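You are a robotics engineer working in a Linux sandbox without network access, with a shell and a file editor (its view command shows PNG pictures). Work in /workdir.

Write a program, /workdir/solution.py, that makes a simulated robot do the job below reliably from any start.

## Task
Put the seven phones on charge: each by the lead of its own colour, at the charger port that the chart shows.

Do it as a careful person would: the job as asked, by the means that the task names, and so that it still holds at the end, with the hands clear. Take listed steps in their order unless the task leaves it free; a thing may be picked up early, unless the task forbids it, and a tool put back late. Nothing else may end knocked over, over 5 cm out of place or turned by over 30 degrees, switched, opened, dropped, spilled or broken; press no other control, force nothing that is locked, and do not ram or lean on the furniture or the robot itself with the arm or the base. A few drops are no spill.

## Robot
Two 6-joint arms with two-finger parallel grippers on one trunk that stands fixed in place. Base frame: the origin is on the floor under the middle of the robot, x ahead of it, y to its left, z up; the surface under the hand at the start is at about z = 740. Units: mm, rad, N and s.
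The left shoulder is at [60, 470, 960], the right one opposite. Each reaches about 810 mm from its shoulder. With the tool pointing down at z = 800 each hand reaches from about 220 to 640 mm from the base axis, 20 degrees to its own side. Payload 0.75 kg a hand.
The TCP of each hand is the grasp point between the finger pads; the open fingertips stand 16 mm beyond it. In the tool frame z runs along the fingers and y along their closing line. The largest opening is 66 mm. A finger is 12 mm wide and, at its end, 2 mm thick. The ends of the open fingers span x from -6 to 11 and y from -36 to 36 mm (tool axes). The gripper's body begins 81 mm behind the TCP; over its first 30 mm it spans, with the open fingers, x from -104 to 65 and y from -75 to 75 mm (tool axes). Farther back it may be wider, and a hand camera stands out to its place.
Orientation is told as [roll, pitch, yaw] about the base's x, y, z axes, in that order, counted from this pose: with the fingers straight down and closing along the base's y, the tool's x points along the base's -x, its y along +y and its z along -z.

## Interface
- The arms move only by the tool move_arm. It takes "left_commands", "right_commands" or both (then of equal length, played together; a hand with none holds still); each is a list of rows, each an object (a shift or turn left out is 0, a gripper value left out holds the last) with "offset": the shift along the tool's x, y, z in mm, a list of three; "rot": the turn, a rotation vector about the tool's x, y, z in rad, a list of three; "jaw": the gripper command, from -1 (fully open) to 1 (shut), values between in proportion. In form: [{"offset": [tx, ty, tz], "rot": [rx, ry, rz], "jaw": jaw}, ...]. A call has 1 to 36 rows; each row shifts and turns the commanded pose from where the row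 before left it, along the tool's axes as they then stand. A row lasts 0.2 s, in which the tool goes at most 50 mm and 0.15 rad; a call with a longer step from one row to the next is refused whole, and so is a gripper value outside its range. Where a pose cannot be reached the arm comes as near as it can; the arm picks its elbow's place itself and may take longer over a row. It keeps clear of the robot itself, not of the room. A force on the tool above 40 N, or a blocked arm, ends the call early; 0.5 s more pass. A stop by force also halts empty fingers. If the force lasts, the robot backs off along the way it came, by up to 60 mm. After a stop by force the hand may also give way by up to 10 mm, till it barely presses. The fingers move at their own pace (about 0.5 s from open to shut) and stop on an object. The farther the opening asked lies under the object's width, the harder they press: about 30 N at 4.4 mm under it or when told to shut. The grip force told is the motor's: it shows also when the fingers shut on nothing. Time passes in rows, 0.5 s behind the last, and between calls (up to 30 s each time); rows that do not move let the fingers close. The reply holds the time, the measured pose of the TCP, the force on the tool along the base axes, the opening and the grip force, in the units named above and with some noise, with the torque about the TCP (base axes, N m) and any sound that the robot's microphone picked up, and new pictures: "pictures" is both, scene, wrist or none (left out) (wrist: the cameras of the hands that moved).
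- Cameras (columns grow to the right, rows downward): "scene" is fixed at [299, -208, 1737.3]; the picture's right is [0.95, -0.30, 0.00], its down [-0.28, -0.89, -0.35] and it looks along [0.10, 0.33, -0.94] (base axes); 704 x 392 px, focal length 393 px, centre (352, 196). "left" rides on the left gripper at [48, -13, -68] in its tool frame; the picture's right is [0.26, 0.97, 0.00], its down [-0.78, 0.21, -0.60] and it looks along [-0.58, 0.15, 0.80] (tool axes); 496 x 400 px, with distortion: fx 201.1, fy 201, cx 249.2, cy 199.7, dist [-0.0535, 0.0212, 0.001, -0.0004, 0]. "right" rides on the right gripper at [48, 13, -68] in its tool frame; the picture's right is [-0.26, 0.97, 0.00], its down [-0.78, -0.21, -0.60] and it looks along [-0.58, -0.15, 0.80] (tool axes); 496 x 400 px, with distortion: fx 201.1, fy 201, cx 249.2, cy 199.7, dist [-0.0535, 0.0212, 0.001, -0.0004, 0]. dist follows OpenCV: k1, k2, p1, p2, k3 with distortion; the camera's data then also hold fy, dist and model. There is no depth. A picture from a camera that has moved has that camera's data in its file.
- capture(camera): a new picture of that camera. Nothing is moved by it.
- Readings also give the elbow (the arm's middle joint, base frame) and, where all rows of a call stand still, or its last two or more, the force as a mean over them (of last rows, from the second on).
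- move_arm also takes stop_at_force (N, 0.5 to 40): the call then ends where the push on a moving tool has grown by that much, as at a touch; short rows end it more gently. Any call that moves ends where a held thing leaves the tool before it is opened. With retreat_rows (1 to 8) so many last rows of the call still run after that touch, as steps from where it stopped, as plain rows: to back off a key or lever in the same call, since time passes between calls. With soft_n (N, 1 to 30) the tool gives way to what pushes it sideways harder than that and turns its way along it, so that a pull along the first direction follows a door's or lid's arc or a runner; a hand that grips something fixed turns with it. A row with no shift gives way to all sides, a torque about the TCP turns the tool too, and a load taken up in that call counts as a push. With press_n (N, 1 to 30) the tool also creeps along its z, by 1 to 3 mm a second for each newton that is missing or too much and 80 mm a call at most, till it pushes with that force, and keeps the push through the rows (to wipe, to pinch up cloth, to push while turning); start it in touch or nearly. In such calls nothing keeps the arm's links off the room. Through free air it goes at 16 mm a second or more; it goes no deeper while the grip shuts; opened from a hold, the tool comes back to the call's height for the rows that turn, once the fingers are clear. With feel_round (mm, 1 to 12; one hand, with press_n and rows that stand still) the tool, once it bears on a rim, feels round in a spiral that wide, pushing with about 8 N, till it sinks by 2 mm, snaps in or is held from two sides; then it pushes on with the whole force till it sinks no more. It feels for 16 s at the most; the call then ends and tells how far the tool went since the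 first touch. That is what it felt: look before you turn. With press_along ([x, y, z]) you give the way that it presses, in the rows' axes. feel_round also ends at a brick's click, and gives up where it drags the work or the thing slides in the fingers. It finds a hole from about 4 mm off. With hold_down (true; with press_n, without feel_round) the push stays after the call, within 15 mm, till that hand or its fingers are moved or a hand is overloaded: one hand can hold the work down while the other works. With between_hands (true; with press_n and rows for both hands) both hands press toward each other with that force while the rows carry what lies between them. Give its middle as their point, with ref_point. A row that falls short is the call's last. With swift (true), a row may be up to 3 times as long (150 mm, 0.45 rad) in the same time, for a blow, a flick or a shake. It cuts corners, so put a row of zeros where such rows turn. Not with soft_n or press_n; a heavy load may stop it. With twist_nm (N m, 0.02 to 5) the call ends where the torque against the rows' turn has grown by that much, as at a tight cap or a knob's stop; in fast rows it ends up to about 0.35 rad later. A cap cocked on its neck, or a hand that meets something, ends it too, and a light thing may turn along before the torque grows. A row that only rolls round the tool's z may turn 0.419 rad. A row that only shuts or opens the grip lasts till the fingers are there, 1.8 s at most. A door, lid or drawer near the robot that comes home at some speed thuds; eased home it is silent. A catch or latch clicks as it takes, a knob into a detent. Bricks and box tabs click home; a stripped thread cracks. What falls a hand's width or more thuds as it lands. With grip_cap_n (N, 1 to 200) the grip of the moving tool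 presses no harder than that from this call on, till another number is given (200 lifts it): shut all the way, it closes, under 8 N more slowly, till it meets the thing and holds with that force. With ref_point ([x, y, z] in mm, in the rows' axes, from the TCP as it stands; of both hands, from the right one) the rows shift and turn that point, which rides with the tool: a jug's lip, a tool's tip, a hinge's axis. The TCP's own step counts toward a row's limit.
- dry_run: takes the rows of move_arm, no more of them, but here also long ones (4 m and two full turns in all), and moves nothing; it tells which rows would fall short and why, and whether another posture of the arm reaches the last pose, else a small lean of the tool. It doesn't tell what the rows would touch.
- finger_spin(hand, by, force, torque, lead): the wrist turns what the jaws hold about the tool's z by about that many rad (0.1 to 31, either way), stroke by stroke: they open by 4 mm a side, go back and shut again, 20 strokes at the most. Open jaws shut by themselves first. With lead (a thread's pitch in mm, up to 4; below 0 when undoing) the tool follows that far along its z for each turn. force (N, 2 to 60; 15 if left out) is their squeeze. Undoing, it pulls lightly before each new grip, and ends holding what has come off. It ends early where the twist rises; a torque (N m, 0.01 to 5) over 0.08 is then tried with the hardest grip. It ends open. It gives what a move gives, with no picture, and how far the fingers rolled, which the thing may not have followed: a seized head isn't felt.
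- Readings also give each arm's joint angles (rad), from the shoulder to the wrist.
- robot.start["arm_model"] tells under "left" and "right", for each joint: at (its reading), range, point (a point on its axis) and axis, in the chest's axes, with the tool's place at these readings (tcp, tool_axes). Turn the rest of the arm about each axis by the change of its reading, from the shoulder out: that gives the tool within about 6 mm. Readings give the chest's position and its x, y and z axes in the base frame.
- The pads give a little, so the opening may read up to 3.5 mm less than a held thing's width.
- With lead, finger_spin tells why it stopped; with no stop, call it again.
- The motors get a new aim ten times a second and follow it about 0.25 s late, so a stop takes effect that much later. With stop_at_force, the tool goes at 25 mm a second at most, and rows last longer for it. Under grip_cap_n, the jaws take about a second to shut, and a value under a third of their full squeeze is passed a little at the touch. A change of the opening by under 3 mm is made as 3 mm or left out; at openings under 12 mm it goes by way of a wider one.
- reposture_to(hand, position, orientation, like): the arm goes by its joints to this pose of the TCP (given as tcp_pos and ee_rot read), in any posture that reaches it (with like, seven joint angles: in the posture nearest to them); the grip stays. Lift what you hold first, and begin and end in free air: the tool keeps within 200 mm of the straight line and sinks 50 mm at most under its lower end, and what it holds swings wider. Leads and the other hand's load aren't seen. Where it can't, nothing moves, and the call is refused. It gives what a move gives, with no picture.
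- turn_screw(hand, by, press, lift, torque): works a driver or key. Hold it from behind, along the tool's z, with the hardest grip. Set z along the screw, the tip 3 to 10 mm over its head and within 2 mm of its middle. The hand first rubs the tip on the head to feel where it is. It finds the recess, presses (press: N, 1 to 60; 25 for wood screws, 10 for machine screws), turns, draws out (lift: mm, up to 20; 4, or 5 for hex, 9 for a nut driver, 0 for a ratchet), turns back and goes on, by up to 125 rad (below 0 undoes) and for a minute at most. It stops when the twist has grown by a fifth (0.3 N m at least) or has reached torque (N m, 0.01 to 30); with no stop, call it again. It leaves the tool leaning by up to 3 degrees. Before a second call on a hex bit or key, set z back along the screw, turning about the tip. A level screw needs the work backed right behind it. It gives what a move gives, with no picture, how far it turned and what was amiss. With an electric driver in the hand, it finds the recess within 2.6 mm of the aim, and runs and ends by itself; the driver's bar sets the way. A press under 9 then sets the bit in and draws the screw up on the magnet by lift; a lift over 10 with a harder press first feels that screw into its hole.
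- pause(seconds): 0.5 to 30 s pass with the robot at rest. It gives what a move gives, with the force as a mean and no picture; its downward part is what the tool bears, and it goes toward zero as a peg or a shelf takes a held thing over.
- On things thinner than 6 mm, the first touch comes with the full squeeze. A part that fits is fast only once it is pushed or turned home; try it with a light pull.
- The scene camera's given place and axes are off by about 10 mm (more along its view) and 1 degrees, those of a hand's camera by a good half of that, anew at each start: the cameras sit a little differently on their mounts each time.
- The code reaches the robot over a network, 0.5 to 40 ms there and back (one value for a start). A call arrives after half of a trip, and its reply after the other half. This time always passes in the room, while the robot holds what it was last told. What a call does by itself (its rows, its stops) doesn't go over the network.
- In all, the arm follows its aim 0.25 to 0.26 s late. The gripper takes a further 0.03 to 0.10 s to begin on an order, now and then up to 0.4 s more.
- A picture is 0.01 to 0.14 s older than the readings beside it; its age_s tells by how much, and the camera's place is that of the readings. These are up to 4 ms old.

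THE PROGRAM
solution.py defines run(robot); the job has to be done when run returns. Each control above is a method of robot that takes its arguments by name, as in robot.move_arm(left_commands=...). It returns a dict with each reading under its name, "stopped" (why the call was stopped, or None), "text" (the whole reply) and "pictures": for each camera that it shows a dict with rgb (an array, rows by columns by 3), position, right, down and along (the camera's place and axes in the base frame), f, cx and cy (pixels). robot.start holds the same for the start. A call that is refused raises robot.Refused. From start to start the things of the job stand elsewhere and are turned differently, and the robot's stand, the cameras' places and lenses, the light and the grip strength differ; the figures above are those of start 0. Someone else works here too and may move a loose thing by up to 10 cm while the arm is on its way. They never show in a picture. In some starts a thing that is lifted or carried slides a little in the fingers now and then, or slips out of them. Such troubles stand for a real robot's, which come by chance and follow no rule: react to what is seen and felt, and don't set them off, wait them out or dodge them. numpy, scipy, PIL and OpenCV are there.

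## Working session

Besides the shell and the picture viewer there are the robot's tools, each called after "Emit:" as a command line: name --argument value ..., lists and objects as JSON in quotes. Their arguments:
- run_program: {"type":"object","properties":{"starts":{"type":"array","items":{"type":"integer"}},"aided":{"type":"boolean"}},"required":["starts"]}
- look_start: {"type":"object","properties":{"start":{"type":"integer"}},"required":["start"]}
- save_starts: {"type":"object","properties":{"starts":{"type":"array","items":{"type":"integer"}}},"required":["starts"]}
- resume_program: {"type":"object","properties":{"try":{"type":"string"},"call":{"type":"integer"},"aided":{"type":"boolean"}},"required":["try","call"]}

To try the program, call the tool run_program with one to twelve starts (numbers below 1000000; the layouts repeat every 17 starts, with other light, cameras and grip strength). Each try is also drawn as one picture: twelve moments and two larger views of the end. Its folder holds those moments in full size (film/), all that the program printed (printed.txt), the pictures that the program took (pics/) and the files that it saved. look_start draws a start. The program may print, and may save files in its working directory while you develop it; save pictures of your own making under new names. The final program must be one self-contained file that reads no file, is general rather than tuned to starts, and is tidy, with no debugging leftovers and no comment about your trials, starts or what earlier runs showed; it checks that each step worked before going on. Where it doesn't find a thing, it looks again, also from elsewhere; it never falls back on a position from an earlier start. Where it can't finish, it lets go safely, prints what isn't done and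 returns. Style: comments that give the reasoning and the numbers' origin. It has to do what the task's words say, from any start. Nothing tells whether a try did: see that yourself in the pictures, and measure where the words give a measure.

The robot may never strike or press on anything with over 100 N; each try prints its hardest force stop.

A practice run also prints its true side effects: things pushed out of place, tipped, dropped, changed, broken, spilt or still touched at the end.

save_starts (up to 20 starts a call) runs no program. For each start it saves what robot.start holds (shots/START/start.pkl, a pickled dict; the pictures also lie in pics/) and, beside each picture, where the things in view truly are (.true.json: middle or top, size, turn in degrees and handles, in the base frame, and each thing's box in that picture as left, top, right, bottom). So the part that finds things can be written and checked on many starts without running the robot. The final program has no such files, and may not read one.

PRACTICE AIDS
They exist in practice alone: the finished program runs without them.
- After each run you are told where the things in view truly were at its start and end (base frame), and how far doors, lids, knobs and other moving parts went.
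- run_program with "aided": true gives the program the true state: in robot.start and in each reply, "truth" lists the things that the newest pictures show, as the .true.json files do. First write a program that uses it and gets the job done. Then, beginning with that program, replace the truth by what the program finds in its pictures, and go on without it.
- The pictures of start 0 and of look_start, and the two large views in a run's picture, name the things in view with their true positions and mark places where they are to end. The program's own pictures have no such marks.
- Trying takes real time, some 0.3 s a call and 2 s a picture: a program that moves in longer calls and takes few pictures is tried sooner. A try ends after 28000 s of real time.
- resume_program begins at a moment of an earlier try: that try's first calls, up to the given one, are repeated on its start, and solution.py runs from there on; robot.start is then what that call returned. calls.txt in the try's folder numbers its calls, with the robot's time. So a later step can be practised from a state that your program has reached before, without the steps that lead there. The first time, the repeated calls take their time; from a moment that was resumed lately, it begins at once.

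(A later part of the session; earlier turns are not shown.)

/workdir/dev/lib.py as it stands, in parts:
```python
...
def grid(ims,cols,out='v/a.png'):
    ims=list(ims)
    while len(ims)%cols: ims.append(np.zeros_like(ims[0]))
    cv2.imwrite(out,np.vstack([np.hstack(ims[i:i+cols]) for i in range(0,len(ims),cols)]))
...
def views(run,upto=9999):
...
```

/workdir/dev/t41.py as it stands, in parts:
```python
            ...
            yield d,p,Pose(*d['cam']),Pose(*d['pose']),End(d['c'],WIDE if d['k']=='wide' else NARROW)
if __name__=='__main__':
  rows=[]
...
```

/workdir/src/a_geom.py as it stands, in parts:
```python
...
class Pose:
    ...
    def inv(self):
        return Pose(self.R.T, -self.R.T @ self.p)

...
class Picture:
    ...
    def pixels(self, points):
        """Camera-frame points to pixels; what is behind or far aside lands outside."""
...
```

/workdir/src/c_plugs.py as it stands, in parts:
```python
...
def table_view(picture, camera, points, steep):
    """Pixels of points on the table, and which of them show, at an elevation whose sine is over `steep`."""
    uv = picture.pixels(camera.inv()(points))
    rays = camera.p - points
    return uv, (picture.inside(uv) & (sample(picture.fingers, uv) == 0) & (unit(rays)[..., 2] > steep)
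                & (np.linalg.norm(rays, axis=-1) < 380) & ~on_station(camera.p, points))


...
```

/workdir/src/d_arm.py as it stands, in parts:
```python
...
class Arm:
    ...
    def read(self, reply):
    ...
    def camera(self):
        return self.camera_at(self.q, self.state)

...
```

Emit:
save_starts --starts '[120,121,122,123,124,125,126,127,128,129,130,131,132,133,134,135,136,137,138,23]'

```text
shots/120: start.pkl, pics/000_scene.true.json, pics/000_right.true.json, pics/000_left.true.json
shots/121: start.pkl, pics/000_scene.true.json, pics/000_right.true.json, pics/000_left.true.json
shots/122: start.pkl, pics/000_scene.true.json, pics/000_right.true.json, pics/000_left.true.json
shots/123: start.pkl, pics/000_scene.true.json, pics/000_right.true.json, pics/000_left.true.json
shots/124: start.pkl, pics/000_scene.true.json, pics/000_right.true.json, pics/000_left.true.json
shots/125: start.pkl, pics/000_scene.true.json, pics/000_right.true.json, pics/000_left.true.json
shots/126: start.pkl, pics/000_scene.true.json, pics/000_right.true.json, pics/000_left.true.json
shots/127: start.pkl, pics/000_scene.true.json, pics/000_right.true.json, pics/000_left.true.json
shots/128: start.pkl, pics/000_scene.true.json, pics/000_right.true.json, pics/000_left.true.json
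shots/129: start.pkl, pics/000_scene.true.json, pics/000_right.true.json, pics/000_left.true.json
shots/130: start.pkl, pics/000_scene.true.json, pics/000_right.true.json, pics/000_left.true.json
shots/131: start.pkl, pics/000_scene.true.json, pics/000_right.true.json, pics/000_left.true.json
shots/132: start.pkl, pics/000_scene.true.json, pics/000_right.true.json, pics/000_left.true.json
shots/133: start.pkl, pics/000_scene.true.json, pics/000_right.true.json, pics/000_left.true.json
shots/134: start.pkl, pics/000_scene.true.json, pics/000_right.true.json, pics/000_left.true.json
shots/135: start.pkl, pics/000_scene.true.json, pics/000_right.true.json, pics/000_left.true.json
shots/136: start.pkl, pics/000_scene.true.json, pics/000_right.true.json, pics/000_left.true.json
shots/137: start.pkl, pics/000_scene.true.json, pics/000_right.true.json, pics/000_left.true.json
shots/138: start.pkl, pics/000_scene.true.json, pics/000_right.true.json, pics/000_left.true.json
shots/23: start.pkl, pics/000_scene.true.json, pics/000_right.true.json, pics/000_left.true.json
```

```bash
cd /workdir; cat > dev/t56.py <<'E'
import cv2,numpy as np,glob
rows=[]
for d in sorted(glob.glob('shots/*'),key=lambda d:int(d.split('/')[1])):
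    o=[]
    for s in('left','right'):
        px=cv2.imread(d+f'/pics/000_{s}.png').reshape(-1,3)[:,::-1].astype(float);r,g,b=px.T
        w=(r>=g)&(r<1.45*g)&(g>1.18*b)&(g<2*b)&(b>35)
        o.append((np.median(px[w],0).astype(int).tolist(),round(w.mean(),2),round((r[w]>=250).mean(),2)))
    rows.append((max(o[0][0][0],o[1][0][0]),d,o))
rows.sort()
for r in rows[:4]+rows[-14:]: print(r)
print(len(rows),sorted(min(r[2][0][0][0],r[2][1][0][0]) for r in rows))
E
python3 dev/t56.py
python3 - <<'E'
import cv2,numpy as np,glob
print([ (f.split('/')[1], np.median(cv2.imread(f).reshape(-1,3),0)[::-1].astype(int).tolist()) for f in sorted(glob.glob('/workdir/runs/02[57]*/pics/002_right.png'.replace('/workdir/','')))])
E
```

```text
(144, 'shots/102', [([144, 126, 87], np.float64(0.41), np.float64(0.0)), ([144, 123, 84], np.float64(0.37), np.float64(0.0))])
(148, 'shots/0', [([141, 113, 72], np.float64(0.43), np.float64(0.0)), ([148, 121, 79], np.float64(0.39), np.float64(0.0))])
(156, 'shots/130', [([137, 116, 76], np.float64(0.35), np.float64(0.0)), ([156, 133, 87], np.float64(0.47), np.float64(0.0))])
(156, 'shots/138', [([152, 133, 91], np.float64(0.37), np.float64(0.0)), ([156, 138, 98], np.float64(0.48), np.float64(0.0))])
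(203, 'shots/104', [([168, 145, 95], np.float64(0.36), np.float64(0.0)), ([203, 176, 124], np.float64(0.4), np.float64(0.0))])
(203, 'shots/110', [([155, 125, 82], np.float64(0.37), np.float64(0.0)), ([203, 173, 121], np.float64(0.45), np.float64(0.01))])
(205, 'shots/120', [([170, 142, 96], np.float64(0.34), np.float64(0.0)), ([205, 174, 127], np.float64(0.48), np.float64(0.0))])
(206, 'shots/4', [([205, 167, 109], np.float64(0.39), np.float64(0.0)), ([206, 170, 112], np.float64(0.51), np.float64(0.0))])
(207, 'shots/111', [([167, 140, 87], np.float64(0.38), np.float64(0.0)), ([207, 172, 111], np.float64(0.43), np.float64(0.0))])
(207, 'shots/137', [([174, 164, 113], np.float64(0.35), np.float64(0.0)), ([207, 157, 95], np.float64(0.5), np.float64(0.0))])
(208, 'shots/133', [([208, 160, 103], np.float64(0.39), np.float64(0.14)), ([179, 148, 99], np.float64(0.39), np.float64(0.0))])
(209, 'shots/118', [([185, 161, 108], np.float64(0.42), np.float64(0.0)), ([209, 181, 126], np.float64(0.43), np.float64(0.0))])
(209, 'shots/14', [([112, 90, 56], np.float64(0.37), np.float64(0.0)), ([209, 172, 115], np.float64(0.43), np.float64(0.0))])
(213, 'shots/15', [([213, 182, 116], np.float64(0.44), np.float64(0.16)), ([159, 131, 81], np.float64(0.48), np.float64(0.0))])
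(214, 'shots/1', [([174, 141, 93], np.float64(0.31), np.float64(0.0)), ([214, 180, 122], np.float64(0.46), np.float64(0.0))])
(214, 'shots/128', [([214, 173, 117], np.float64(0.41), np.float64(0.03)), ([210, 173, 119], np.float64(0.37), np.float64(0.01))])
(255, 'shots/127', [([255, 254, 175], np.float64(0.33), np.float64(0.85)), ([184, 153, 103], np.float64(0.44), np.float64(0.0))])
(255, 'shots/23', [([170, 141, 90], np.float64(0.36), np.float64(0.0)), ([255, 254, 179], np.float64(0.45), np.float64(0.81))])
57 [112, 112, 137, 141, 143, 144, 146, 147, 148, 148, 149, 152, 152, 153, 155, 156, 157, 157, 158, 158, 159, 160, 160, 161, 162, 162, 162, 163, 165, 166, 166, 166, 167, 168, 168, 169, 170, 170, 171, 171, 172, 174, 174, 174, 176, 177, 179, 179, 181, 181, 182, 182, 184, 185, 200, 205, 210]
[('025_start0', [135, 110, 74]), ('025_start1', [177, 148, 100]), ('025_start10', [173, 139, 91]), ('025_start11', [154, 131, 85]), ('025_start12', [182, 149, 99]), ('025_start13', [151, 127, 91]), ('025_start15', [155, 127, 78]), ('025_start16', [153, 130, 87]), ('025_start4', [182, 149, 101]), ('025_start5', [173, 149, 99]), ('025_start7', [181, 153, 105]), ('025_start9', [188, 152, 100]), ('027_start19', [183, 152, 104]), ('027_start21', [163, 135, 93]), ('027_start22', [174, 147, 98]), ('027_start23', [254, 246, 174]), ('027_start25', [138, 112, 84]), ('027_start30', [177, 147, 99]), ('027_start31', [155, 130, 90]), ('027_start32', [162, 129, 82]), ('027_start38', [201, 167, 109]), ('027_start47', [188, 155, 108]), ('027_start49', [150, 118, 75]), ('027_start64', [187, 150, 105])]
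```

```bash
cd /workdir; for r in runs/025_start* runs/027_start*; do echo $r $(grep -c "lay on its side" $r/notes.txt) $(grep -c "lay on edge" $r/notes.txt) $(grep -c "=====" $r/notes.txt) $(tail -1 $r/notes.txt | cut -d' ' -f1); done; grep -E "=====|TROUBLE|UNSEAT|MISSED| drag | shift | lay |grip None|  shut" runs/027_start19/notes.txt | awk -F'[# ]' '$2>440' | cut -c1-150 | head -90
```

```text
runs/025_start0 0 0 24 #636
runs/025_start1 0 0 28 #708
runs/025_start10 0 0 27 #749
runs/025_start11 0 0 28 #739
runs/025_start12 0 0 29 #738
runs/025_start13 10 2 72 #1577
runs/025_start15 0 0 28 #699
runs/025_start16 0 0 32 #785
runs/025_start4 0 1 36 #1218
runs/025_start5 0 0 41 #925
runs/025_start7 0 0 28 #717
runs/025_start9 0 0 28 #982
runs/027_start19 15 3 84 #1766
runs/027_start21 23 1 95 #2230
runs/027_start22 0 0 33 #832
runs/027_start23 0 0 0
runs/027_start25 0 0 34 #878
runs/027_start30 0 1 67 #1277
runs/027_start31 4 0 46 #1153
runs/027_start32 0 0 44 #1111
runs/027_start38 30 1 92 #2071
runs/027_start47 0 1 37 #940
runs/027_start49 0 0 38 #959
runs/027_start64 2 1 65 #1215
#441   shift right 15.00 15
#449   shut 11.80 29.10 [ 0.85 -0.23  1.15 -1.08  0.69 -0.34]
#450   lay flat 22 0.00
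#457 ===== purple narrow 104.70
#466   shut 11.80 29.00 [-0.45 -0.12  1.26 -1.27  0.95 -1.09]
#471 TROUBLE stopped in row 3 (right hand): the force on the tool passed its limit at 40 N (the readings are from after the stop); the commanded pose 
#473   lay flat 78.00 0.00
#481 ===== purple narrow 106.43
#490   shut 11.80 29.60 [ 0.62  0.8   1.03 -1.11  0.85 -1.12]
#495 TROUBLE stopped in row 2 (right hand): the force on the tool passed its limit at 40 N (the readings are from after the stop); the commanded pose 
#497   lay flat 78.00 -0.00
#505 ===== tug purple narrow
#506   drag -0.07 bare [ -93.35 -203.03    2.  ] -0.91 [-151.31 -187.5     2.  ] [-101.68 -193.54    2.  ] right 0.00 0
#513   shut 1.60 29.40 [-1.04 -0.61  0.84 -0.93  0.95  0.16]
#519 ===== purple narrow 110.66
#528   shut 11.80 28.60 [-1.46  1.3   1.2  -0.93  0.86 -0.4 ]
#554 ===== purple wide 112.40
#563   shut 15.80 28.80 [ 0.11 -1.36  1.24 -1.33  0.9  -1.06]
#592 ===== survey 114.36
#602 ===== yellow wide 124.22
#611 TROUBLE the plug is not where it was seen
#613 ===== yellow wide 129.95
#626   grip None
#627   shift left -10.00 15
#630 TROUBLE the plug is not where it was seen
#631 ===== tug yellow wide
#632   drag -0.55 bare [-195.93  368.7     2.  ] -62.03 [-195.93  428.7     2.  ] [-193.37  408.87    2.  ] left 0.00 0
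#639   shut 0.00 22.80 [-2.06  0.83  2.6   0.06  0.51  0.17]
#645 ===== yellow wide 142.61
#657   shut 15.80 29.20 [-0.74 -0.15  0.8  -0.11  0.95  0.09]
#685 ===== yellow narrow 146.10
#697   shut 12.00 28.80 [ 0.33 -0.09  0.86  0.44  0.76  0.09]
#716   MISSED
#740 ===== survey 149.32
#749 ===== room red wide
#752   shift left 15.00 15
#760   shut 15.80 29.60 [0.32 0.27 1.09 0.5  1.23 0.55]
#761   lay flat 22 -0.00
#768 ===== room red narrow
#770   shift left 15.00 15
#778   shut 11.80 28.60 [-0.41 -0.02  0.92  0.75  0.82 -0.06]
#779   lay flat 22 0.00
#786 ===== white wide 161.43
#795   shut 15.80 28.90 [-1.69 -0.97  0.56  0.06  0.81  0.54]
#820 ===== white narrow 163.55
#830   shut 11.80 28.40 [0.04 0.75 0.97 0.5  0.99 0.38]
#856 ===== survey 166.01
#865 ===== blue wide 170.84
#866   grip None
#867   shift right 20.00 15
#875   shut 15.80 29.40 [-0.04  0.29  1.19 -0.99  0.8  -0.56]
#876   lay flat 78.00 0.00
#883 ===== blue wide 177.35
#893   shut 15.80 28.50 [0.84 0.21 1.81 1.24 0.63 0.46]
#919 ===== blue narrow 179.43
#936   shut 11.80 29.10 [-7.51 -2.71  2.1   1.59  0.85  0.08]
#961 ===== survey 181.51
#970 ===== orange wide 186.18
#979   shut 15.80 29.40 [ 0.27  0.54  0.73 -0.64  0.48 -0.02]
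#1004   MISSED
#1031 ===== orange narrow 188.78
#1041   shut 11.80 28.80 [ 0.73 -0.02  1.01 -0.86  0.95 -0.84]
#1071 ===== survey 191.11
#1081 ===== red wide 195.82
#1085   drag 0.34 bare [-160.55  229.51    2.  ] -24.44 [-242.65  251.51    2.  ] [-191.5   236.3     2.65] left 0.00 0
#1092   shut 1.90 28.80 [-1.83  0.86  0.68  0.3   0.47 -0.44]
#1094 TROUBLE stopped in row 18 (left hand): the force on the tool changed by as much as was asked; the commanded pose now lies on the row's line, as 
#1099 ===== red wide 199.89
#1114   drag -0.21 bare [-153.48  245.      2.  ] -24.64 [-183.48  296.96    2.  ] [-160.73  273.35    3.  ] left 0.00 0
#1121   shut 1.60 29.10 [-2.42 -1.13  0.38  0.09  0.56  0.05]
#1123 TROUBLE stopped in row 15 (left hand): the force on the tool changed by as much as was asked; the commanded pose now lies on the row's line, as 
#1128 ===== tug red wide
#1129   drag 0.72 bare [-152.93  263.81    2.  ] -1.76 [-213.03  323.92    2.  ] [-157.32  281.54    2.  ] left 0.00 0
#1136   shut 1.40 28.60 [-0.49  0.34  0.53  0.35  1.14 -0.31]
#1142 ===== red wide 210.50
#1143   grip None
#1144   shift left 0.00 15
#1152   shut 15.80 28.90 [-2.31 -0.54  0.24  0.16  0.83  0.06]
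#1153   lay flat 78.00 0.00
#1160 ===== red wide 213.95
#1169   shut 15.80 28.90 [-0.17 -1.51  0.41  0.51  0.96 -0.03]
#1197 ===== red narrow 215.75
#1203   drag 2.41 bare [-112.52  103.13    2.  ] -26.01 [-170.02  202.72    2.  ] [-109.59  133.76    2.99] left 0.00 0
#1210   shut 1.40 29.10 [-1.16  0.22  0.8   0.8   0.82 -0.02]
#1216 ===== red narrow 220.31
#1226   shut 11.80 28.60 [-0.75  0.81  0.95  0.9   0.85 -0.39]
#1252 ===== survey 222.84
#1261 ===== green narrow 226.65
#1271   shut 13.80 29.00 [0.19 0.37 2.23 1.15 0.7  0.26]
#1274 TROUBLE the left hand cannot reach [ 6. 92. 66.]
```

```bash
cd /workdir; grep -E "=====|TROUBLE|UNSEAT|MISSED| drag | shift | lay |grip None|  shut|  place" runs/027_start19/notes.txt | awk -F'[# ]' '$2>1260' | cut -c1-110 | head -70;  grep -E "=====|TROUBLE|UNSEAT|MISSED| drag | shift | lay |grip None|  place" runs/027_start21/notes.txt | cut -c1-110 | grep -B12 -A25 -m1 "on its side"; cat dev/over.py | head -20; cat dev/snaps.py; cat dev/pics.py
```

```text
#1261 ===== green narrow 226.65
#1271   shut 13.80 29.00 [0.19 0.37 2.23 1.15 0.7  0.26]
#1274 TROUBLE the left hand cannot reach [ 6. 92. 66.]
#1274   place [-90.  80.   4.] 1.10 1.10
#1275   lay on edge 78.00 -0.73
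#1283 ===== green narrow 229.57
#1304   shut 13.80 29.00 [ 0.26 -0.5   0.45  0.94  0.78 -0.21]
#1307 TROUBLE the left hand cannot reach [-3. 90. 61.]
#1307   place [-130.  120.    4.] 1.64 1.64
#1309   lay on edge 78.00 0.73
#1317 ===== tug green narrow
#1318   drag 0.10 bare [-184.16   84.59    2.  ] 78.00 [-214.16   32.63    2.  ] [-185.17   85.17    2.  ] lef
#1325   shut 0.00 22.90 [ 1.63 -0.03  3.89  0.44  0.26 -0.13]
#1331 ===== green narrow 239.68
#1340   shut 13.40 28.60 [-0.11  0.31  1.36  1.16  0.68  0.6 ]
#1343 TROUBLE the left hand cannot reach [ 6. 92. 64.]
#1343   place [-90.  80.   4.] 1.08 1.08
#1344   lay on edge 78.00 0.73
#1352 ===== green narrow 242.79
#1373   shut 13.40 28.60 [0.41 1.21 0.77 0.84 0.59 0.14]
#1377 TROUBLE the fingers are 6.7 mm apart, which is not the plug's width
#1377   place [-130.  120.    4.] 1.79 1.79
#1378   lay on its side 78.00 -0.73
#1386 ===== tug green narrow
#1387   drag 0.10 bare [-175.87  103.15    2.  ] 42.00 [-218.29   60.72    2.  ] [-182.77   95.91    2.  ] lef
#1394   shut 0.00 22.90 [ 2.69 -2.74  3.99  0.25  0.23 -0.11]
#1400 ===== green narrow 252.74
#1421   shut 6.90 29.10 [0.04 0.34 1.16 1.14 0.53 0.35]
#1421 TROUBLE the fingers are 6.9 mm apart, which is not the plug's width
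#1421   place [-160.   70.    4.] 0.35 0.35
#1422   lay on its side 78.00 -0.73
#1430 ===== survey 258.86
#1439 ===== green narrow 262.87
#1461   shut 6.90 29.10 [-0.05  0.63  1.39  0.96  0.43 -0.1 ]
#1461 TROUBLE the fingers are 6.9 mm apart, which is not the plug's width
#1461   place [-160.  110.    4.] 0.34 0.34
#1462   lay on its side 78.00 -0.73
#1470 ===== green narrow 269.20
#1491   shut 7.00 29.20 [ 0.93 -0.41  1.32  0.77  0.39 -0.35]
#1491 TROUBLE the fingers are 7.0 mm apart, which is not the plug's width
#1491   place [-90.  80.   4.] 0.34 0.34
#1492   lay on its side 78.00 -0.73
#1500 ===== tug green narrow
#1501   drag 0.01 bare [-151.3    77.78    2.  ] 60.16 [-209.26   62.25    2.  ] [-150.66   75.12    2.  ] lef
#1508   shut 0.00 21.90 [ 1.56 -0.59  3.81  0.56  0.65 -0.15]
#1514 ===== green narrow 277.82
#1535   shut 6.90 28.70 [ 0.55  0.31  1.4   0.86  0.44 -0.04]
#1535 TROUBLE the fingers are 6.9 mm apart, which is not the plug's width
#1535   place [-130.   80.    4.] 0.35 0.35
#1536   lay on its side 78.00 0.73
#1544 ===== green narrow 284.18
#1555   shut 7.00 28.90 [ 0.43  0.58  1.38  1.23  0.76 -0.11]
#1555 TROUBLE the fingers are 7.0 mm apart, which is not the plug's width
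#1555   place [-150.  100.    4.] 0.36 0.36
#1556   lay on its side 78.00 -0.73
#1564 ===== tug green narrow
#1565   drag 0.44 bare [-201.81   81.7     2.  ] 21.84 [-244.31  155.31    2.  ] [-203.63  126.23    2.  ] lef
#1572   shut 1.80 28.80 [ 0.33 -1.63  3.45  0.52  0.37 -0.17]
#1578 ===== green narrow 289.63
#1587   shut 7.00 28.90 [-0.1  -0.8   1.22  0.77  0.92  0.2 ]
#1587 TROUBLE the fingers are 7.0 mm apart, which is not the plug's width
#1587   place [-140.  130.    4.] 0.38 0.38
#1588   lay on its side 78.00 -0.73
#1596 ===== survey 291.56
#1605 ===== green narrow 295.33
#1617   shut 6.90 29.20 [ 0.65 -1.08  1.06  0.63  0.4   0.13]
#1617 TROUBLE the fingers are 6.9 mm apart, which is not the plug's width
#1617   place [-120.  100.    4.] 0.34 0.34
#1618   lay on its side 78.00 0.73
#1627 ===== green narrow 297.94
#52   place [-140.   40.    4.] 0.77 0.77
#52   shift left 15.00 15
#61   lay flat 22 -0.00
#68 ===== room green narrow
#69   place [-160. -150.    4.] 2.15 1.53
#70   place [-160. -150.    4.] 2.15 1.53
#70   shift left 30.00 15
#80   lay flat 78.00 0.00
#87 ===== green wide 23.42
#125 ===== green narrow 25.42
#134 TROUBLE the fingers are 6.8 mm apart, which is not the plug's width
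#134   place [-180. -150.    4.] 0.51 0.41
#135   lay on its side 78.00 0.73
#143 ===== green narrow 26.72
#164 TROUBLE the fingers are 6.8 mm apart, which is not the plug's width
#164   place [-160. -140.    4.] 0.90 0.66
#165   lay on its side 78.00 0.73
#173 ===== tug green narrow
#174   drag 11.85 bare [-172.63 -104.03    2.  ] 17.89 [-253.95  -22.72    2.  ] [-238.61  -48.5     2.  ] lef
#187 ===== green narrow 33.85
#200   grip None
#200   place [-140.  -90.    4.] 1.24 1.24
#201   place [-140.  -90.    4.] 1.24 1.24
#201   shift left 0.00 15
#210   lay on its side 78.00 -0.73
#217 ===== green narrow 39.49
#238 TROUBLE the fingers are 6.8 mm apart, which is not the plug's width
#238   place [-110. -110.    4.] 0.37 0.37
#239   lay on its side 78.00 0.73
#247 ===== green narrow 44.74
#270 TROUBLE the fingers are 6.8 mm apart, which is not the plug's width
#270   place [-80. -90.   4.] 0.34 0.34
#271   lay on its side 78.00 0.73
#279 ===== tug green narrow
#280   drag -0.04 bare [-122.75  -93.4     2.  ] 4.07 [-165.18 -135.83    2.  ] [-130.93 -115.16    2.  ] left
#293 ===== survey 52.45
#302 ===== room green narrow
#315 TROUBLE the plug is not to be seen
import sys,glob,cv2,numpy as np
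run=glob.glob('/workdir/runs/'+sys.argv[1].replace('_','_start'))[0]
a,b=(int(sys.argv[2]),int(sys.argv[3])) if len(sys.argv)>3 else (0,9999)
cols=int(sys.argv[4]) if len(sys.argv)>4 else 3;sc=float(sys.argv[5]) if len(sys.argv)>5 else .6
ims=[cv2.resize(cv2.imread(f),None,fx=sc,fy=sc,interpolation=cv2.INTER_AREA) for f in sorted(glob.glob(run+'/over/*.png')) if a<=int(f.split('/')[-1][:4])<=b]
while len(ims)%cols: ims.append(np.zeros_like(ims[0]))
cv2.imwrite('/workdir/v/a.png',np.vstack([np.hstack(ims[i:i+cols]) for i in range(0,len(ims),cols)]))
import sys,glob,cv2,numpy as np
run=glob.glob('/workdir/runs/'+sys.argv[1].replace('_','_start'))[0]
a,b=(int(sys.argv[2]),int(sys.argv[3])) if len(sys.argv)>3 else (0,9999)
ims=[cv2.imread(f) for f in sorted(glob.glob(run+'/snaps/*.png')) if a<=int(f.split('/')[-1][:4])<=b]
cols=int(sys.argv[4]) if len(sys.argv)>4 else 6
while len(ims)%cols: ims.append(np.zeros_like(ims[0]))
cv2.imwrite('/workdir/v/a.png',np.vstack([np.hstack(ims[i:i+cols]) for i in range(0,len(ims),cols)]))
exec(open('/workdir/dev/lib.py').read())
# run cols scale calls...
cols=int(sys.argv[2]);sc=float(sys.argv[3]);_,logs=load(sys.argv[1]);ims=[]
for n in map(int,sys.argv[4:]):
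    l=[l for l in logs if l['n']<=n and l['r']['pictures']][-1]
    for k,p in l['r']['pictures'].items():
        im=rgb(p)[:,:,::-1]
        if k!='scene': im=im[::-1,::-1]
        im=cv2.resize(im,(int(496*sc),int(400*sc)),interpolation=cv2.INTER_CUBIC);cv2.putText(im,str(l['n']),(3,16),0,.6,(0,255,255),1);ims.append(im)
grid(ims,cols,'/workdir/v/a.png')
```

```bash
cd /workdir; python3 dev/pics.py 027_21 4 0.9 125 126 129 143 144 159 217 233
```

```text
(no output)
```

View /workdir/v/a.png

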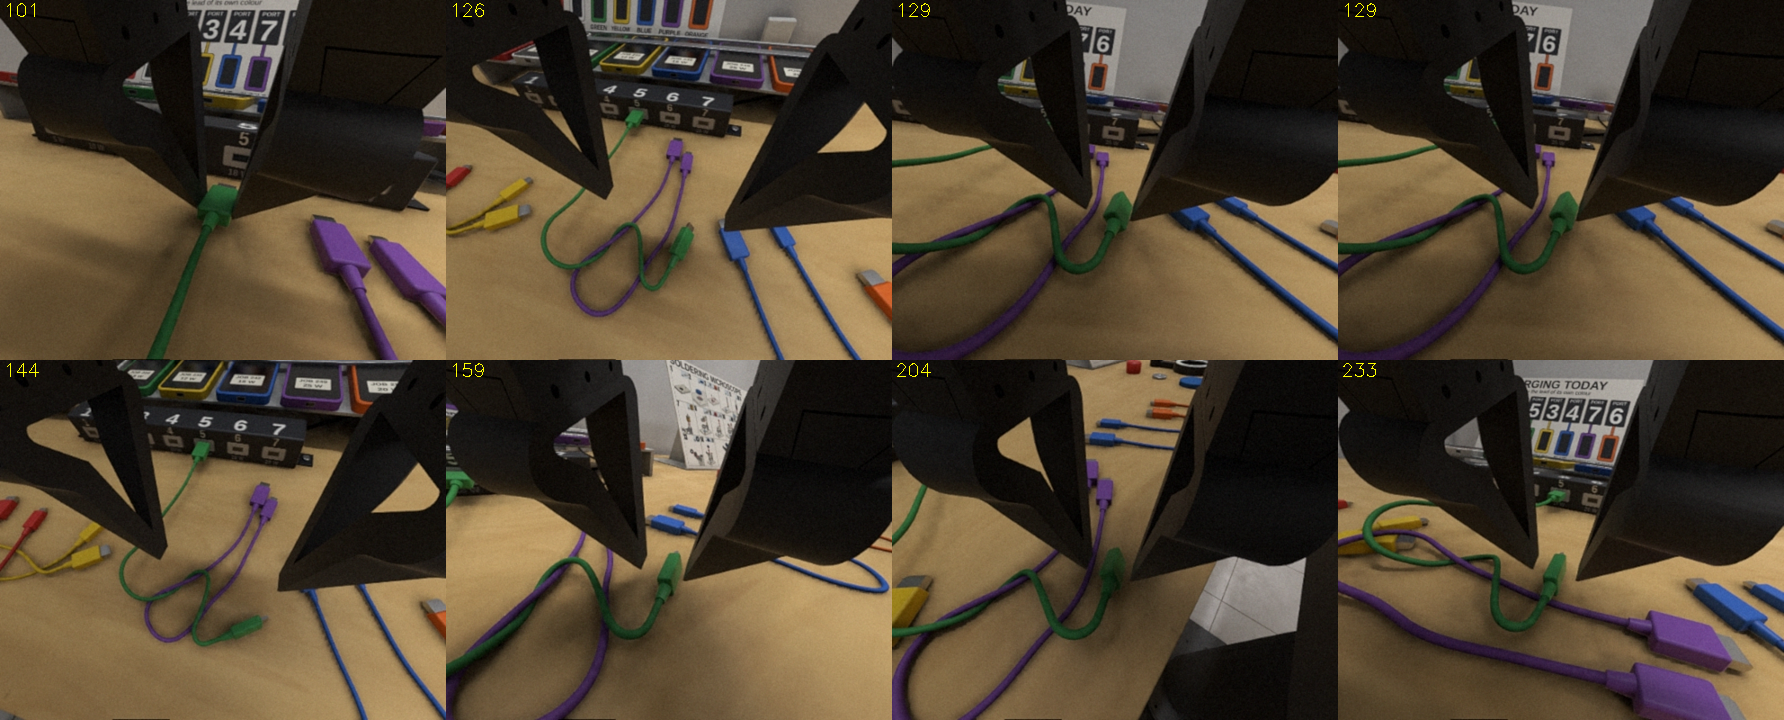

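```bash
cd /workdir; python3 - <<'E'
import subprocess,cv2,numpy as np,glob
ims=[]
for run,idx in (('027_start19',(-3,-2,-1)),('027_start38',(-12,-6,-1)),('027_start30',(-8,-5,-1)),('027_start64',(-8,-5,-1))):
    fs=sorted(glob.glob('runs/'+run+'/mos/*.png'));print(run,[f[-8:-4] for f in fs])
    row=[]
    for i in (0,len(fs)//2,-1):
        im=cv2.imread(fs[i]);im=cv2.resize(im,None,fx=.68,fy=.68,interpolation=cv2.INTER_AREA);cv2.putText(im,run[-2:]+' '+fs[i][-8:-4],(3,20),0,.7,(255,255,255),2);row.append(im)
    ims.append(np.hstack(row))
cv2.imwrite('v/a.png',np.vstack(ims))
E
```

```text
027_start19 ['0031', '0280', '0420', '0602', '0749', '0865', '0970', '1081', '1261', '1439', '1605', '1766']
027_start38 ['0030', '0300', '0436', '0549', '0633', '0714', '0955', '1077', '1246', '1413', '1558', '1736', '1913', '2071']
027_start30 ['0031', '0175', '0259', '0384', '0576', '0812', '0861', '0947', '1022', '1094', '1192', '1286']
027_start64 ['0031', '0182', '0280', '0402', '0646', '0728', '0949', '1026', '1092', '1158', '1224']
```

View /workdir/v/a.png

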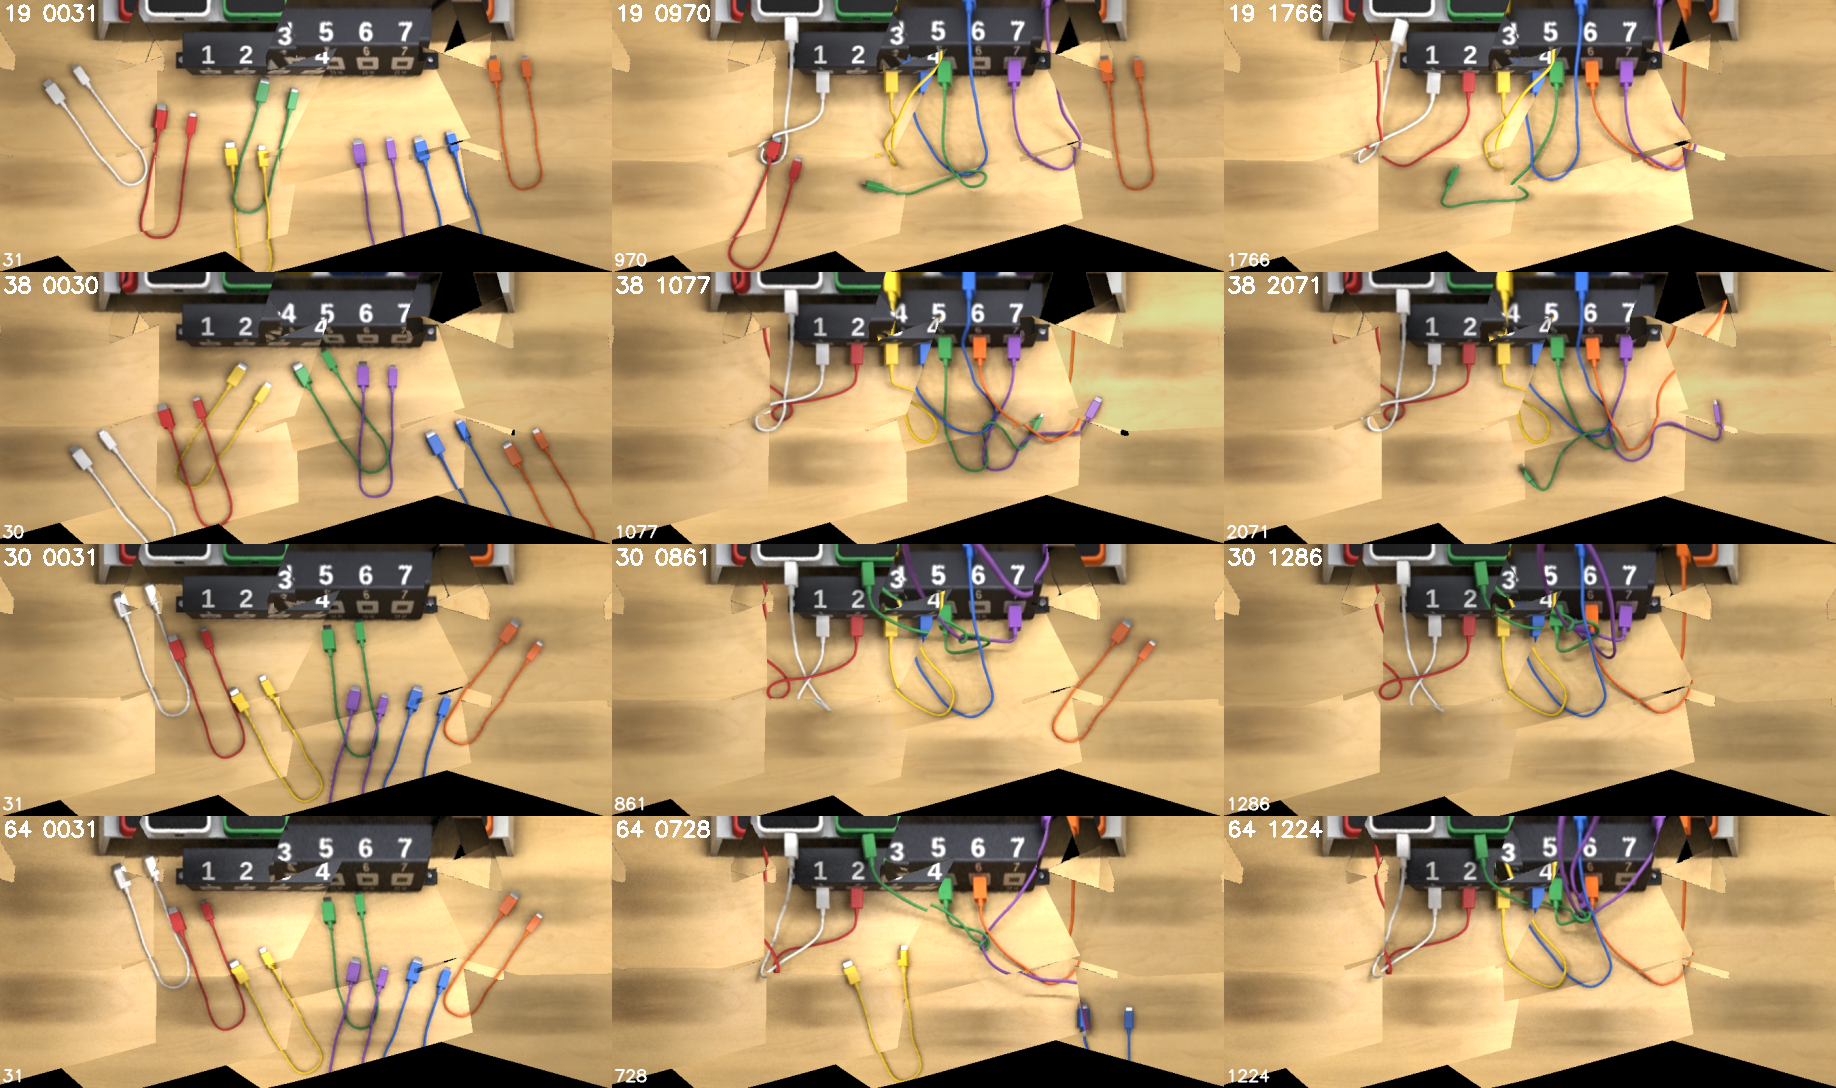

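```bash
cd /workdir; cat > dev/t57.py <<'E'
exec(open('/workdir/dev/lib.py').read())
# first survey, best view per point, enlarged; args: run x0 x1 y0 y1
def mos(run,box,sc=4,upto=31):
    x,y=np.meshgrid(np.arange(box[1],box[0],-1/sc),np.arange(box[3],box[2],-1/sc),indexing='ij');P=np.stack([x,y,np.full_like(x,3)],-1)
    c=P.mean((0,1));best=None
    for n,a,p,l in views(run,upto):
        if n<21: continue
        uv,sh=table_view(p,a.camera,P[::8,::8],.6)
        s=sh.mean()-np.linalg.norm(a.camera.p[:2]-c[:2])/500
        if best is None or s>best[0]: best=s,p,a.camera
    _,p,cam=best
    uv=p.pixels(cam.inv()(P)).astype(np.float32)
    im=cv2.remap(p.balanced,uv[...,0],uv[...,1],cv2.INTER_CUBIC).clip(0,255).astype(np.uint8)[:,:,::-1].copy()
    cv2.putText(im,run,(3,20),0,.7,(255,255,255),2);return im
if __name__=='__main__':
    ims=[]
    for a in sys.argv[2:]:
        run,x,y=a.split(':');x=int(x);y=int(y);ims.append(mos(run,(x-70,x+70,y-55,y+55)))
    grid(ims,int(sys.argv[1]))
E
python3 dev/t57.py 4 027_38:-140:-90 027_38:-140:160 027_30:-160:-85 027_19:-150:80 027_32:-140:-60 027_22:-140:-60 025_13:-160:-85 025_4:-140:-90
```

```text
(no output)
```

View /workdir/v/a.png

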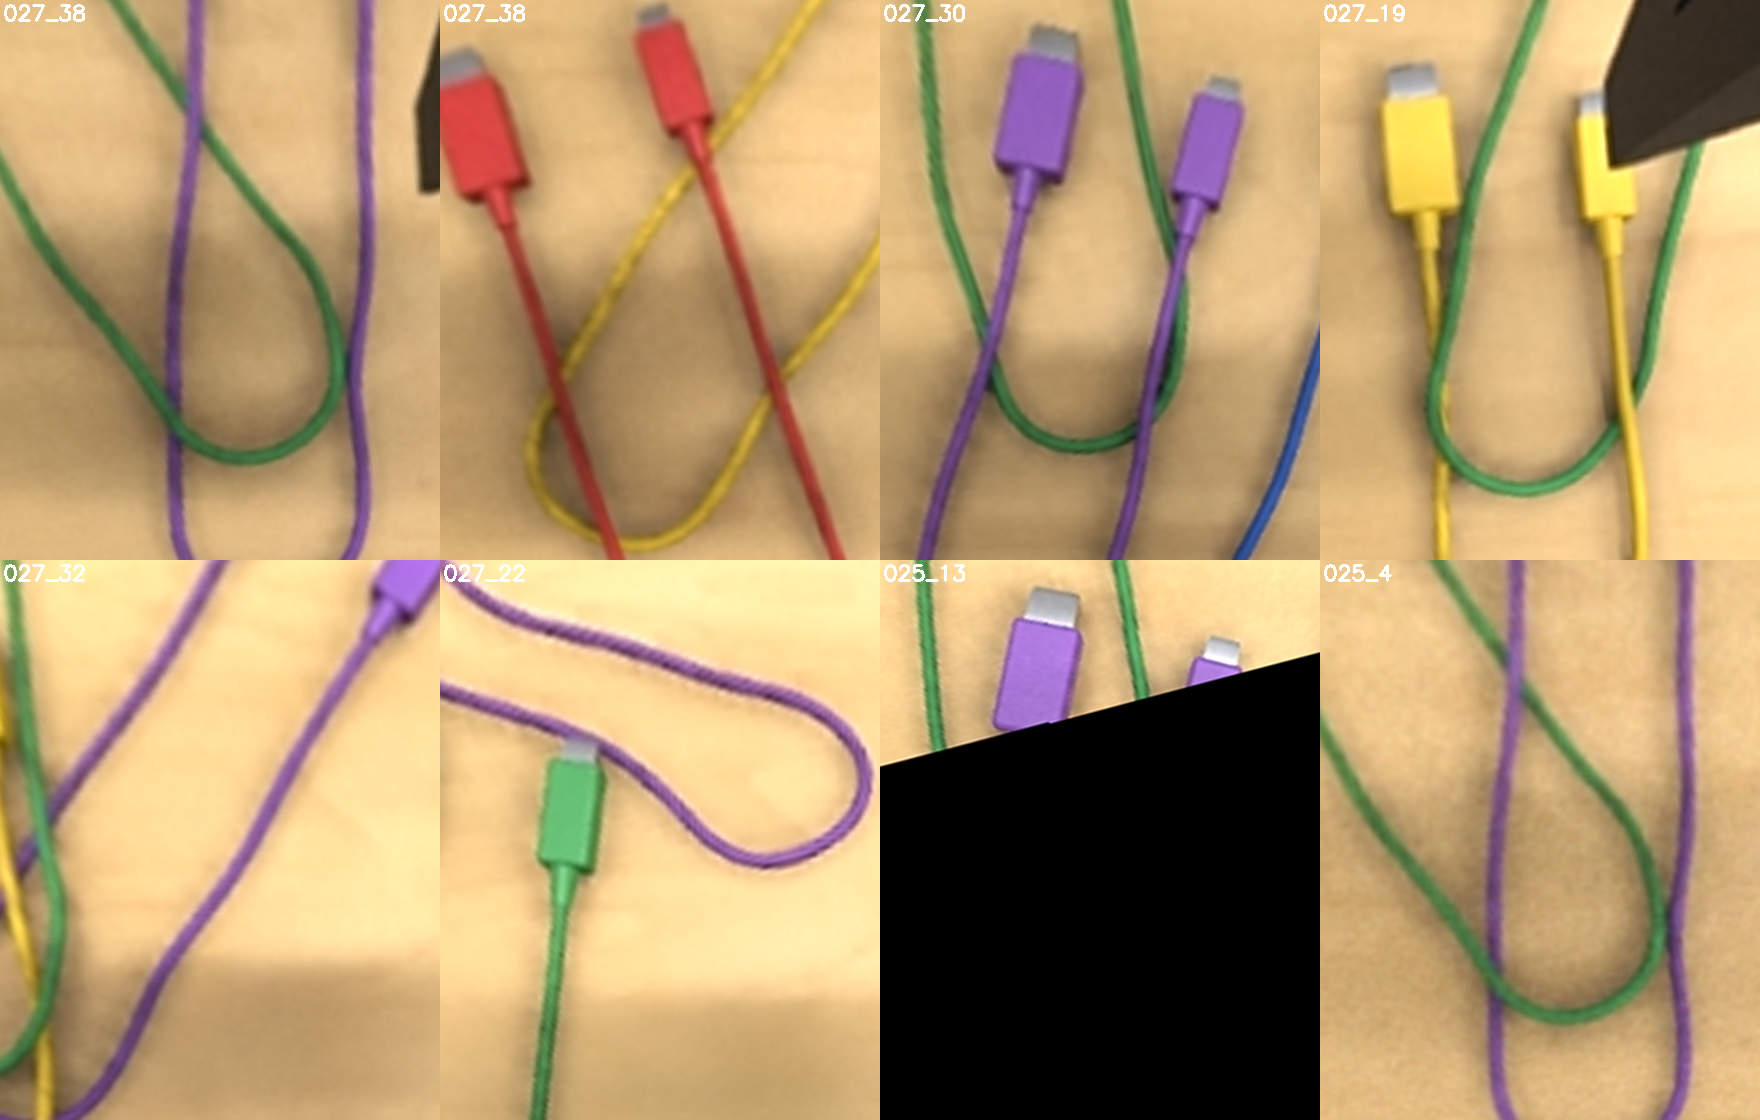

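```bash
cd /workdir; cat src/a_geom.py | sed -n 1,135p; cat src/c_tags.py; cat src/c_hand.py
```

```text
from collections import Counter, namedtuple
from itertools import combinations, permutations

import cv2
import numpy as np
from scipy.spatial.transform import Rotation

X, Y, Z = np.eye(3)
DEG = np.pi / 180


# ---------------------------------------------------------------- geometry

def turn(vector):
    return Rotation.from_rotvec(vector).as_matrix()


def turn_vector(matrix):
    return Rotation.from_matrix(matrix).as_rotvec()


def unit(v):
    return v / np.maximum(np.linalg.norm(v, axis=-1, keepdims=True), 1e-9)


class Pose:
    """A frame in its parent: calling it maps points, @ chains frames."""

    def __init__(self, R=np.eye(3), p=(0, 0, 0)):
        self.R, self.p = np.array(R, float), np.array(p, float)

    def __matmul__(self, other):
        return Pose(self.R @ other.R, self(other.p))

    def __call__(self, points):
        return np.asarray(points, float) @ self.R.T + self.p

    def inv(self):
        return Pose(self.R.T, -self.R.T @ self.p)

    def moved(self, step):
        """Shifted by step[:3] and turned in place by step[3:], in the parent's axes."""
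        return Pose(turn(step[3:6]) @ self.R, self.p + step[:3])

    def shifted(self, shift):
        return Pose(self.R, self.p + shift)

    def minus(self, other):
        return np.r_[self.p - other.p, turn_vector(self.R @ other.R.T)]

    @property
    def heading(self):
        """Where the frame's y axis says that it faces, as an angle from the parent's x."""
        return np.arctan2(-self.R[0, 1], self.R[1, 1])


def slopes(function, size):
    """Jacobian of function(step) at step = 0."""
    zero = function(np.zeros(size))
    return np.stack([(function(1e-5 * e) - zero) / 1e-5 for e in np.eye(size)], -1)


def spread(*sigmas):
    """Information matrix of independent errors with these standard deviations."""
    return np.diag(1 / np.hstack(sigmas) ** 2.0)


# ---------------------------------------------------------------- pictures

class Picture:
    def __init__(self, data):
        self.rgb = data["rgb"].astype(np.float32)
        # The strongest channel tells any colour from black, whatever its hue.
        self.value = self.rgb.max(2)
        self.focal = np.array([data["f"], data.get("fy", data["f"])])
        self.centre = np.array([data["cx"], data["cy"]])
        self.dist = np.array(data.get("dist", np.zeros(5)), float)
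        axes = np.array([data["right"], data["down"], data["along"]], float).T
        self.told = Pose(Rotation.from_matrix(axes).as_matrix(), data["position"])
        self.likeness = {}

    def pixels(self, points):
        """Camera-frame points to pixels; what is behind or far aside lands outside."""
        xy = np.clip(points[..., :2] / np.maximum(points[..., 2:], 1.0), -2.2, 2.2)
        x, y = xy[..., 0], xy[..., 1]
        k1, k2, p1, p2, k3 = self.dist
        r2 = x * x + y * y
        radial = 1 + r2 * (k1 + r2 * (k2 + r2 * k3))
        bent = np.stack([x * radial + 2 * p1 * x * y + p2 * (r2 + 2 * x * x),
                         y * radial + p1 * (r2 + 2 * y * y) + 2 * p2 * x * y], -1)
        return np.where((points[..., 2:] > 1.0) & (r2[..., None] < 4), bent * self.focal + self.centre, -1e3)

    def cover(self, solids):
        """Mask of the pixels that these convex solids (camera-frame corners) cover."""
        mask = np.zeros(self.value.shape, np.uint8)
        for corners in solids:
            hull = cv2.convexHull((corners[:, :2] / np.maximum(corners[:, 2:], 1)).astype(np.float32))[:, 0]
            rim = np.concatenate([np.linspace(a, b, 12) for a, b in zip(hull, np.roll(hull, -1, 0))])
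            rim /= np.maximum(1, np.linalg.norm(rim, axis=1, keepdims=True) / 1.9)
            uv = self.pixels(10 * np.c_[rim, np.ones(len(rim))])
            cv2.fillPoly(mask, [np.round(8 * uv).astype(np.int32)], 1, shift=3)
        return mask

    def inside(self, uv, margin=3):
        return ((uv > margin) & (uv < np.array(self.value.shape[::-1]) - 1 - margin)).all(-1)


def sample(image, uv, border=cv2.BORDER_REPLICATE):
    """The image at any array of pixel places."""
    flat = uv.reshape(-1, 2)
    grid = np.resize(flat, (len(flat) // 1024 + 1, 1024, 2)).astype(np.float32)
    values = cv2.remap(image, grid, None, cv2.INTER_LINEAR, borderMode=border)
    return values.reshape((-1,) + image.shape[2:])[:len(flat)].reshape(uv.shape[:-1] + image.shape[2:])


def find_edges(image, uv, normal, reach):
    """Nearest strong edge along each normal: its offset (px) and contrast.

    In a grey image only a rise counts; in a colour image any change does.
    """
    steps = np.arange(-reach - 1.5, reach + 1.6, 0.5)
    line = uv[:, None] + steps[:, None] * normal[:, None]
    across = (normal[:, ::-1] * [1, -1])[:, None]
    profile = sum(sample(image, line + s * across) for s in (-1, 0, 1)) / 3
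    rise = profile[:, 4:] + profile[:, 3:-1] - profile[:, 1:-3] - profile[:, :-4]
    if image.ndim == 3:
        rise = np.linalg.norm(rise, axis=2)
    at = steps[2:-2]
    peak = (rise[:, 1:-1] >= rise[:, :-2]) & (rise[:, 1:-1] > rise[:, 2:])
    best = np.argmax(peak * rise[:, 1:-1] / (1 + (at[1:-1] / reach) ** 2), 1) + 1
    n = np.arange(len(uv))
    a, b, c = rise[n, best - 1], rise[n, best], rise[n, best + 1]
    offset = at[best] + 0.25 * (a - c) / np.minimum(a - 2 * b + c, -1e-6)
    found = peak[n, best - 1] & (b > 0)
    return np.where(found, offset, 0), np.where(found, b / 2, 0)


# ---------------------------------------------------------------- the chart and the phones' colours

def chart_votes(picture, camera):
    """(colour, port number) for each column of the chart that can be read in this picture."""
    # The chart leans back by 30 degrees from the rack's rear edge; it is flattened at 2 mm a pixel.
    up, y = np.meshgrid(np.arange(300, -60, -2.0), np.arange(400, -400, -2.0), indexing="ij")
    uv = picture.pixels(camera.inv()(np.stack([220 + up * np.sin(30 * DEG), y, 60 + up * np.cos(30 * DEG)], -1)))
    clear = picture.inside(uv) & (sample(picture.fingers, uv) == 0)
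    flat = sample(picture.value, uv)
    # A column is a light numeral 41 mm tall on a dark card and, 85 mm below it, a phone 39 by 67 mm.
    whole = cv2.erode(clear.astype(np.uint8), np.ones((72, 24)), anchor=(12, 12), borderValue=0)
    contrast = cv2.blur(flat ** 2, (21, 21)) - cv2.blur(flat, (21, 21)) ** 2 > 400
    scores = numeral_scores(flat, [size * np.eye(2) for size in (0.82, 0.9, 0.98)], 12, 9)
    rival = cv2.dilate(np.max(list(scores.values()), 0), np.ones((15, 15)))
    for number, score in scores.items():
        i, j = np.unravel_index(np.argmax(score * whole * contrast), score.shape)
        if whole[i, j] and score[i, j] > 0.75 and score[i, j] == rival[i, j]:
            icon = uv[i + 24:i + 60, j - 11:j + 12]
            shares = {colour: (sample(likeness(picture, colour), icon) > 0).mean() for colour in COLOURS}
            # A coloured frame fills a third of this box; white paper shows round all of them.
            shares["white"] = 0.1 if shares["white"] > 0.3 else 0
            colour = max(shares, key=shares.get)
            if shares[colour] >= 0.1:
                yield colour, number


def phone_votes(picture, camera):
    """(colour, slot) for each phone whose case shows round its screen in this picture."""
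    rim = np.array([[51.3, y, PHONE_TOP] for y in range(-20, 21, 8)]
                   + [[x, y, PHONE_TOP] for x in range(62, 110, 8) for y in (-33.5, 33.5)])
    for slot in range(len(COLOURS)):
        uv = picture.pixels(camera.inv()(rim + socket_place(slot) * Y))
        shown = picture.inside(uv) & (sample(picture.fingers, uv) == 0)
        for colour in COLOURS:
            if (shown & (sample(likeness(picture, colour), uv) > 0)).sum() > len(rim) / 2:
                yield colour, slot


def settle(votes):
    """Each colour's number, if the votes give every colour its own beyond doubt; else None."""
    result = {}
    for colour in COLOURS:
        own = Counter(number for name, number in votes if name == colour)
        if not own or 3 * max(own.values()) <= 2 * own.total():
            return None
        result[colour] = max(own, key=own.get)
    return result if len(set(result.values())) == len(COLOURS) else None


# ---------------------------------------------------------------- the hand as its camera sees it

def nominal_mount(side):
    """The hand camera in the tool frame, as the robot's description gives it."""
    s = 1 if side == "left" else -1
    axes = np.array([[0.256 * s, 0.9667, 0], [-0.7756, 0.2054 * s, -0.597], [-0.5771, 0.1527 * s, 0.8023]])
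    return Pose(Rotation.from_matrix(axes.T).as_matrix(), [47.6, -12.8 * s, -67.9])


def finger_edges(side, opening):
    """The straight stretches of the fingers' outline in the tool frame (measured in pictures)."""
    edges = Edges()
    for s in (1, -1):
        def at(x, y, z):
            return np.array([x, s * (y + opening / 2 - 0.12), z])
        # The camera sits over one finger, whose inner side shows only when it is wide open.
        if (s == 1) == (side == "left") or opening > 60:
            edges.line(at(-0.42, 0, 16), at(-18.73, 5.1, -34), [-1, -s, 0], 25)
            edges.line(at(1.5, 0, 16), at(7, 0, 16), [0, -s, 1], 5)
        edges.line(at(9.29, 2.14, 16), at(15.27, 15.29, -14), [1, 0, 1], 20)
    return edges


# Two convex solids round a finger's blade and knuckle, with y counted from its inner face.
FINGER = [np.array([[-0.4, -0.1, 16], [9.3, -0.1, 16], [9.3, 2, 16], [-24, 7, -50], [19.7, 4.9, -23.8],
                    [17.8, 20, -27.3], [20.7, 28.1, -43.5], [-30.8, 75, -37.5]]),
          np.array([[10, 9, -22.3], [11.8, 24.5, -32.4], [28.1, 7, -48.4], [32.1, 21.4, -55], [-33, 85, -55],
                    [-21.2, 5.8, -55], [4, 28, -24.7], [25.9, 28.8, -43.9], [-20, 8, -90], [-30, 85, -90]])]


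def finger_mask(picture, mount, opening, sides=(1, -1)):
    view = mount.inv()
    return picture.cover([view((part + opening / 2 * Y) * [1, s, 1]) for part in FINGER for s in sides])


def fit_mount(side, shots):
    """Where the camera really sits on the hand, from (picture, opening) pairs; None if unsure."""
    nominal = nominal_mount(side)
    views = [(picture, picture.value, finger_edges(side, opening), None) for picture, opening in shots]
    shifts = np.mgrid[-16:17:2, -16:17:2, -18:19:3].reshape(3, -1).T
    score = -1e-4 * (shifts ** 2).sum(1)
    for picture, image, edges, _ in views:
        _, normal, _ = edges.project(picture, nominal)
        uv = picture.pixels(nominal.inv()(edges.points - shifts[:, None]))
        tone = cv2.GaussianBlur(np.log(image + 20), (0, 0), 2)
        score = score + (sample(tone, uv + 4 * normal) - sample(tone, uv - 4 * normal)).mean(1)
    fits = [fit_edges(views, nominal.shifted(shifts[i]), spread([8] * 3, [0.6 * DEG] * 3), (8, 6, 4, 3, 2, 2, 1.5))
            for i in np.argsort(-score)[:3]]
    best = max(fits, key=lambda fit: fit.share)
    return best.pose if best.share > 0.7 else None
```

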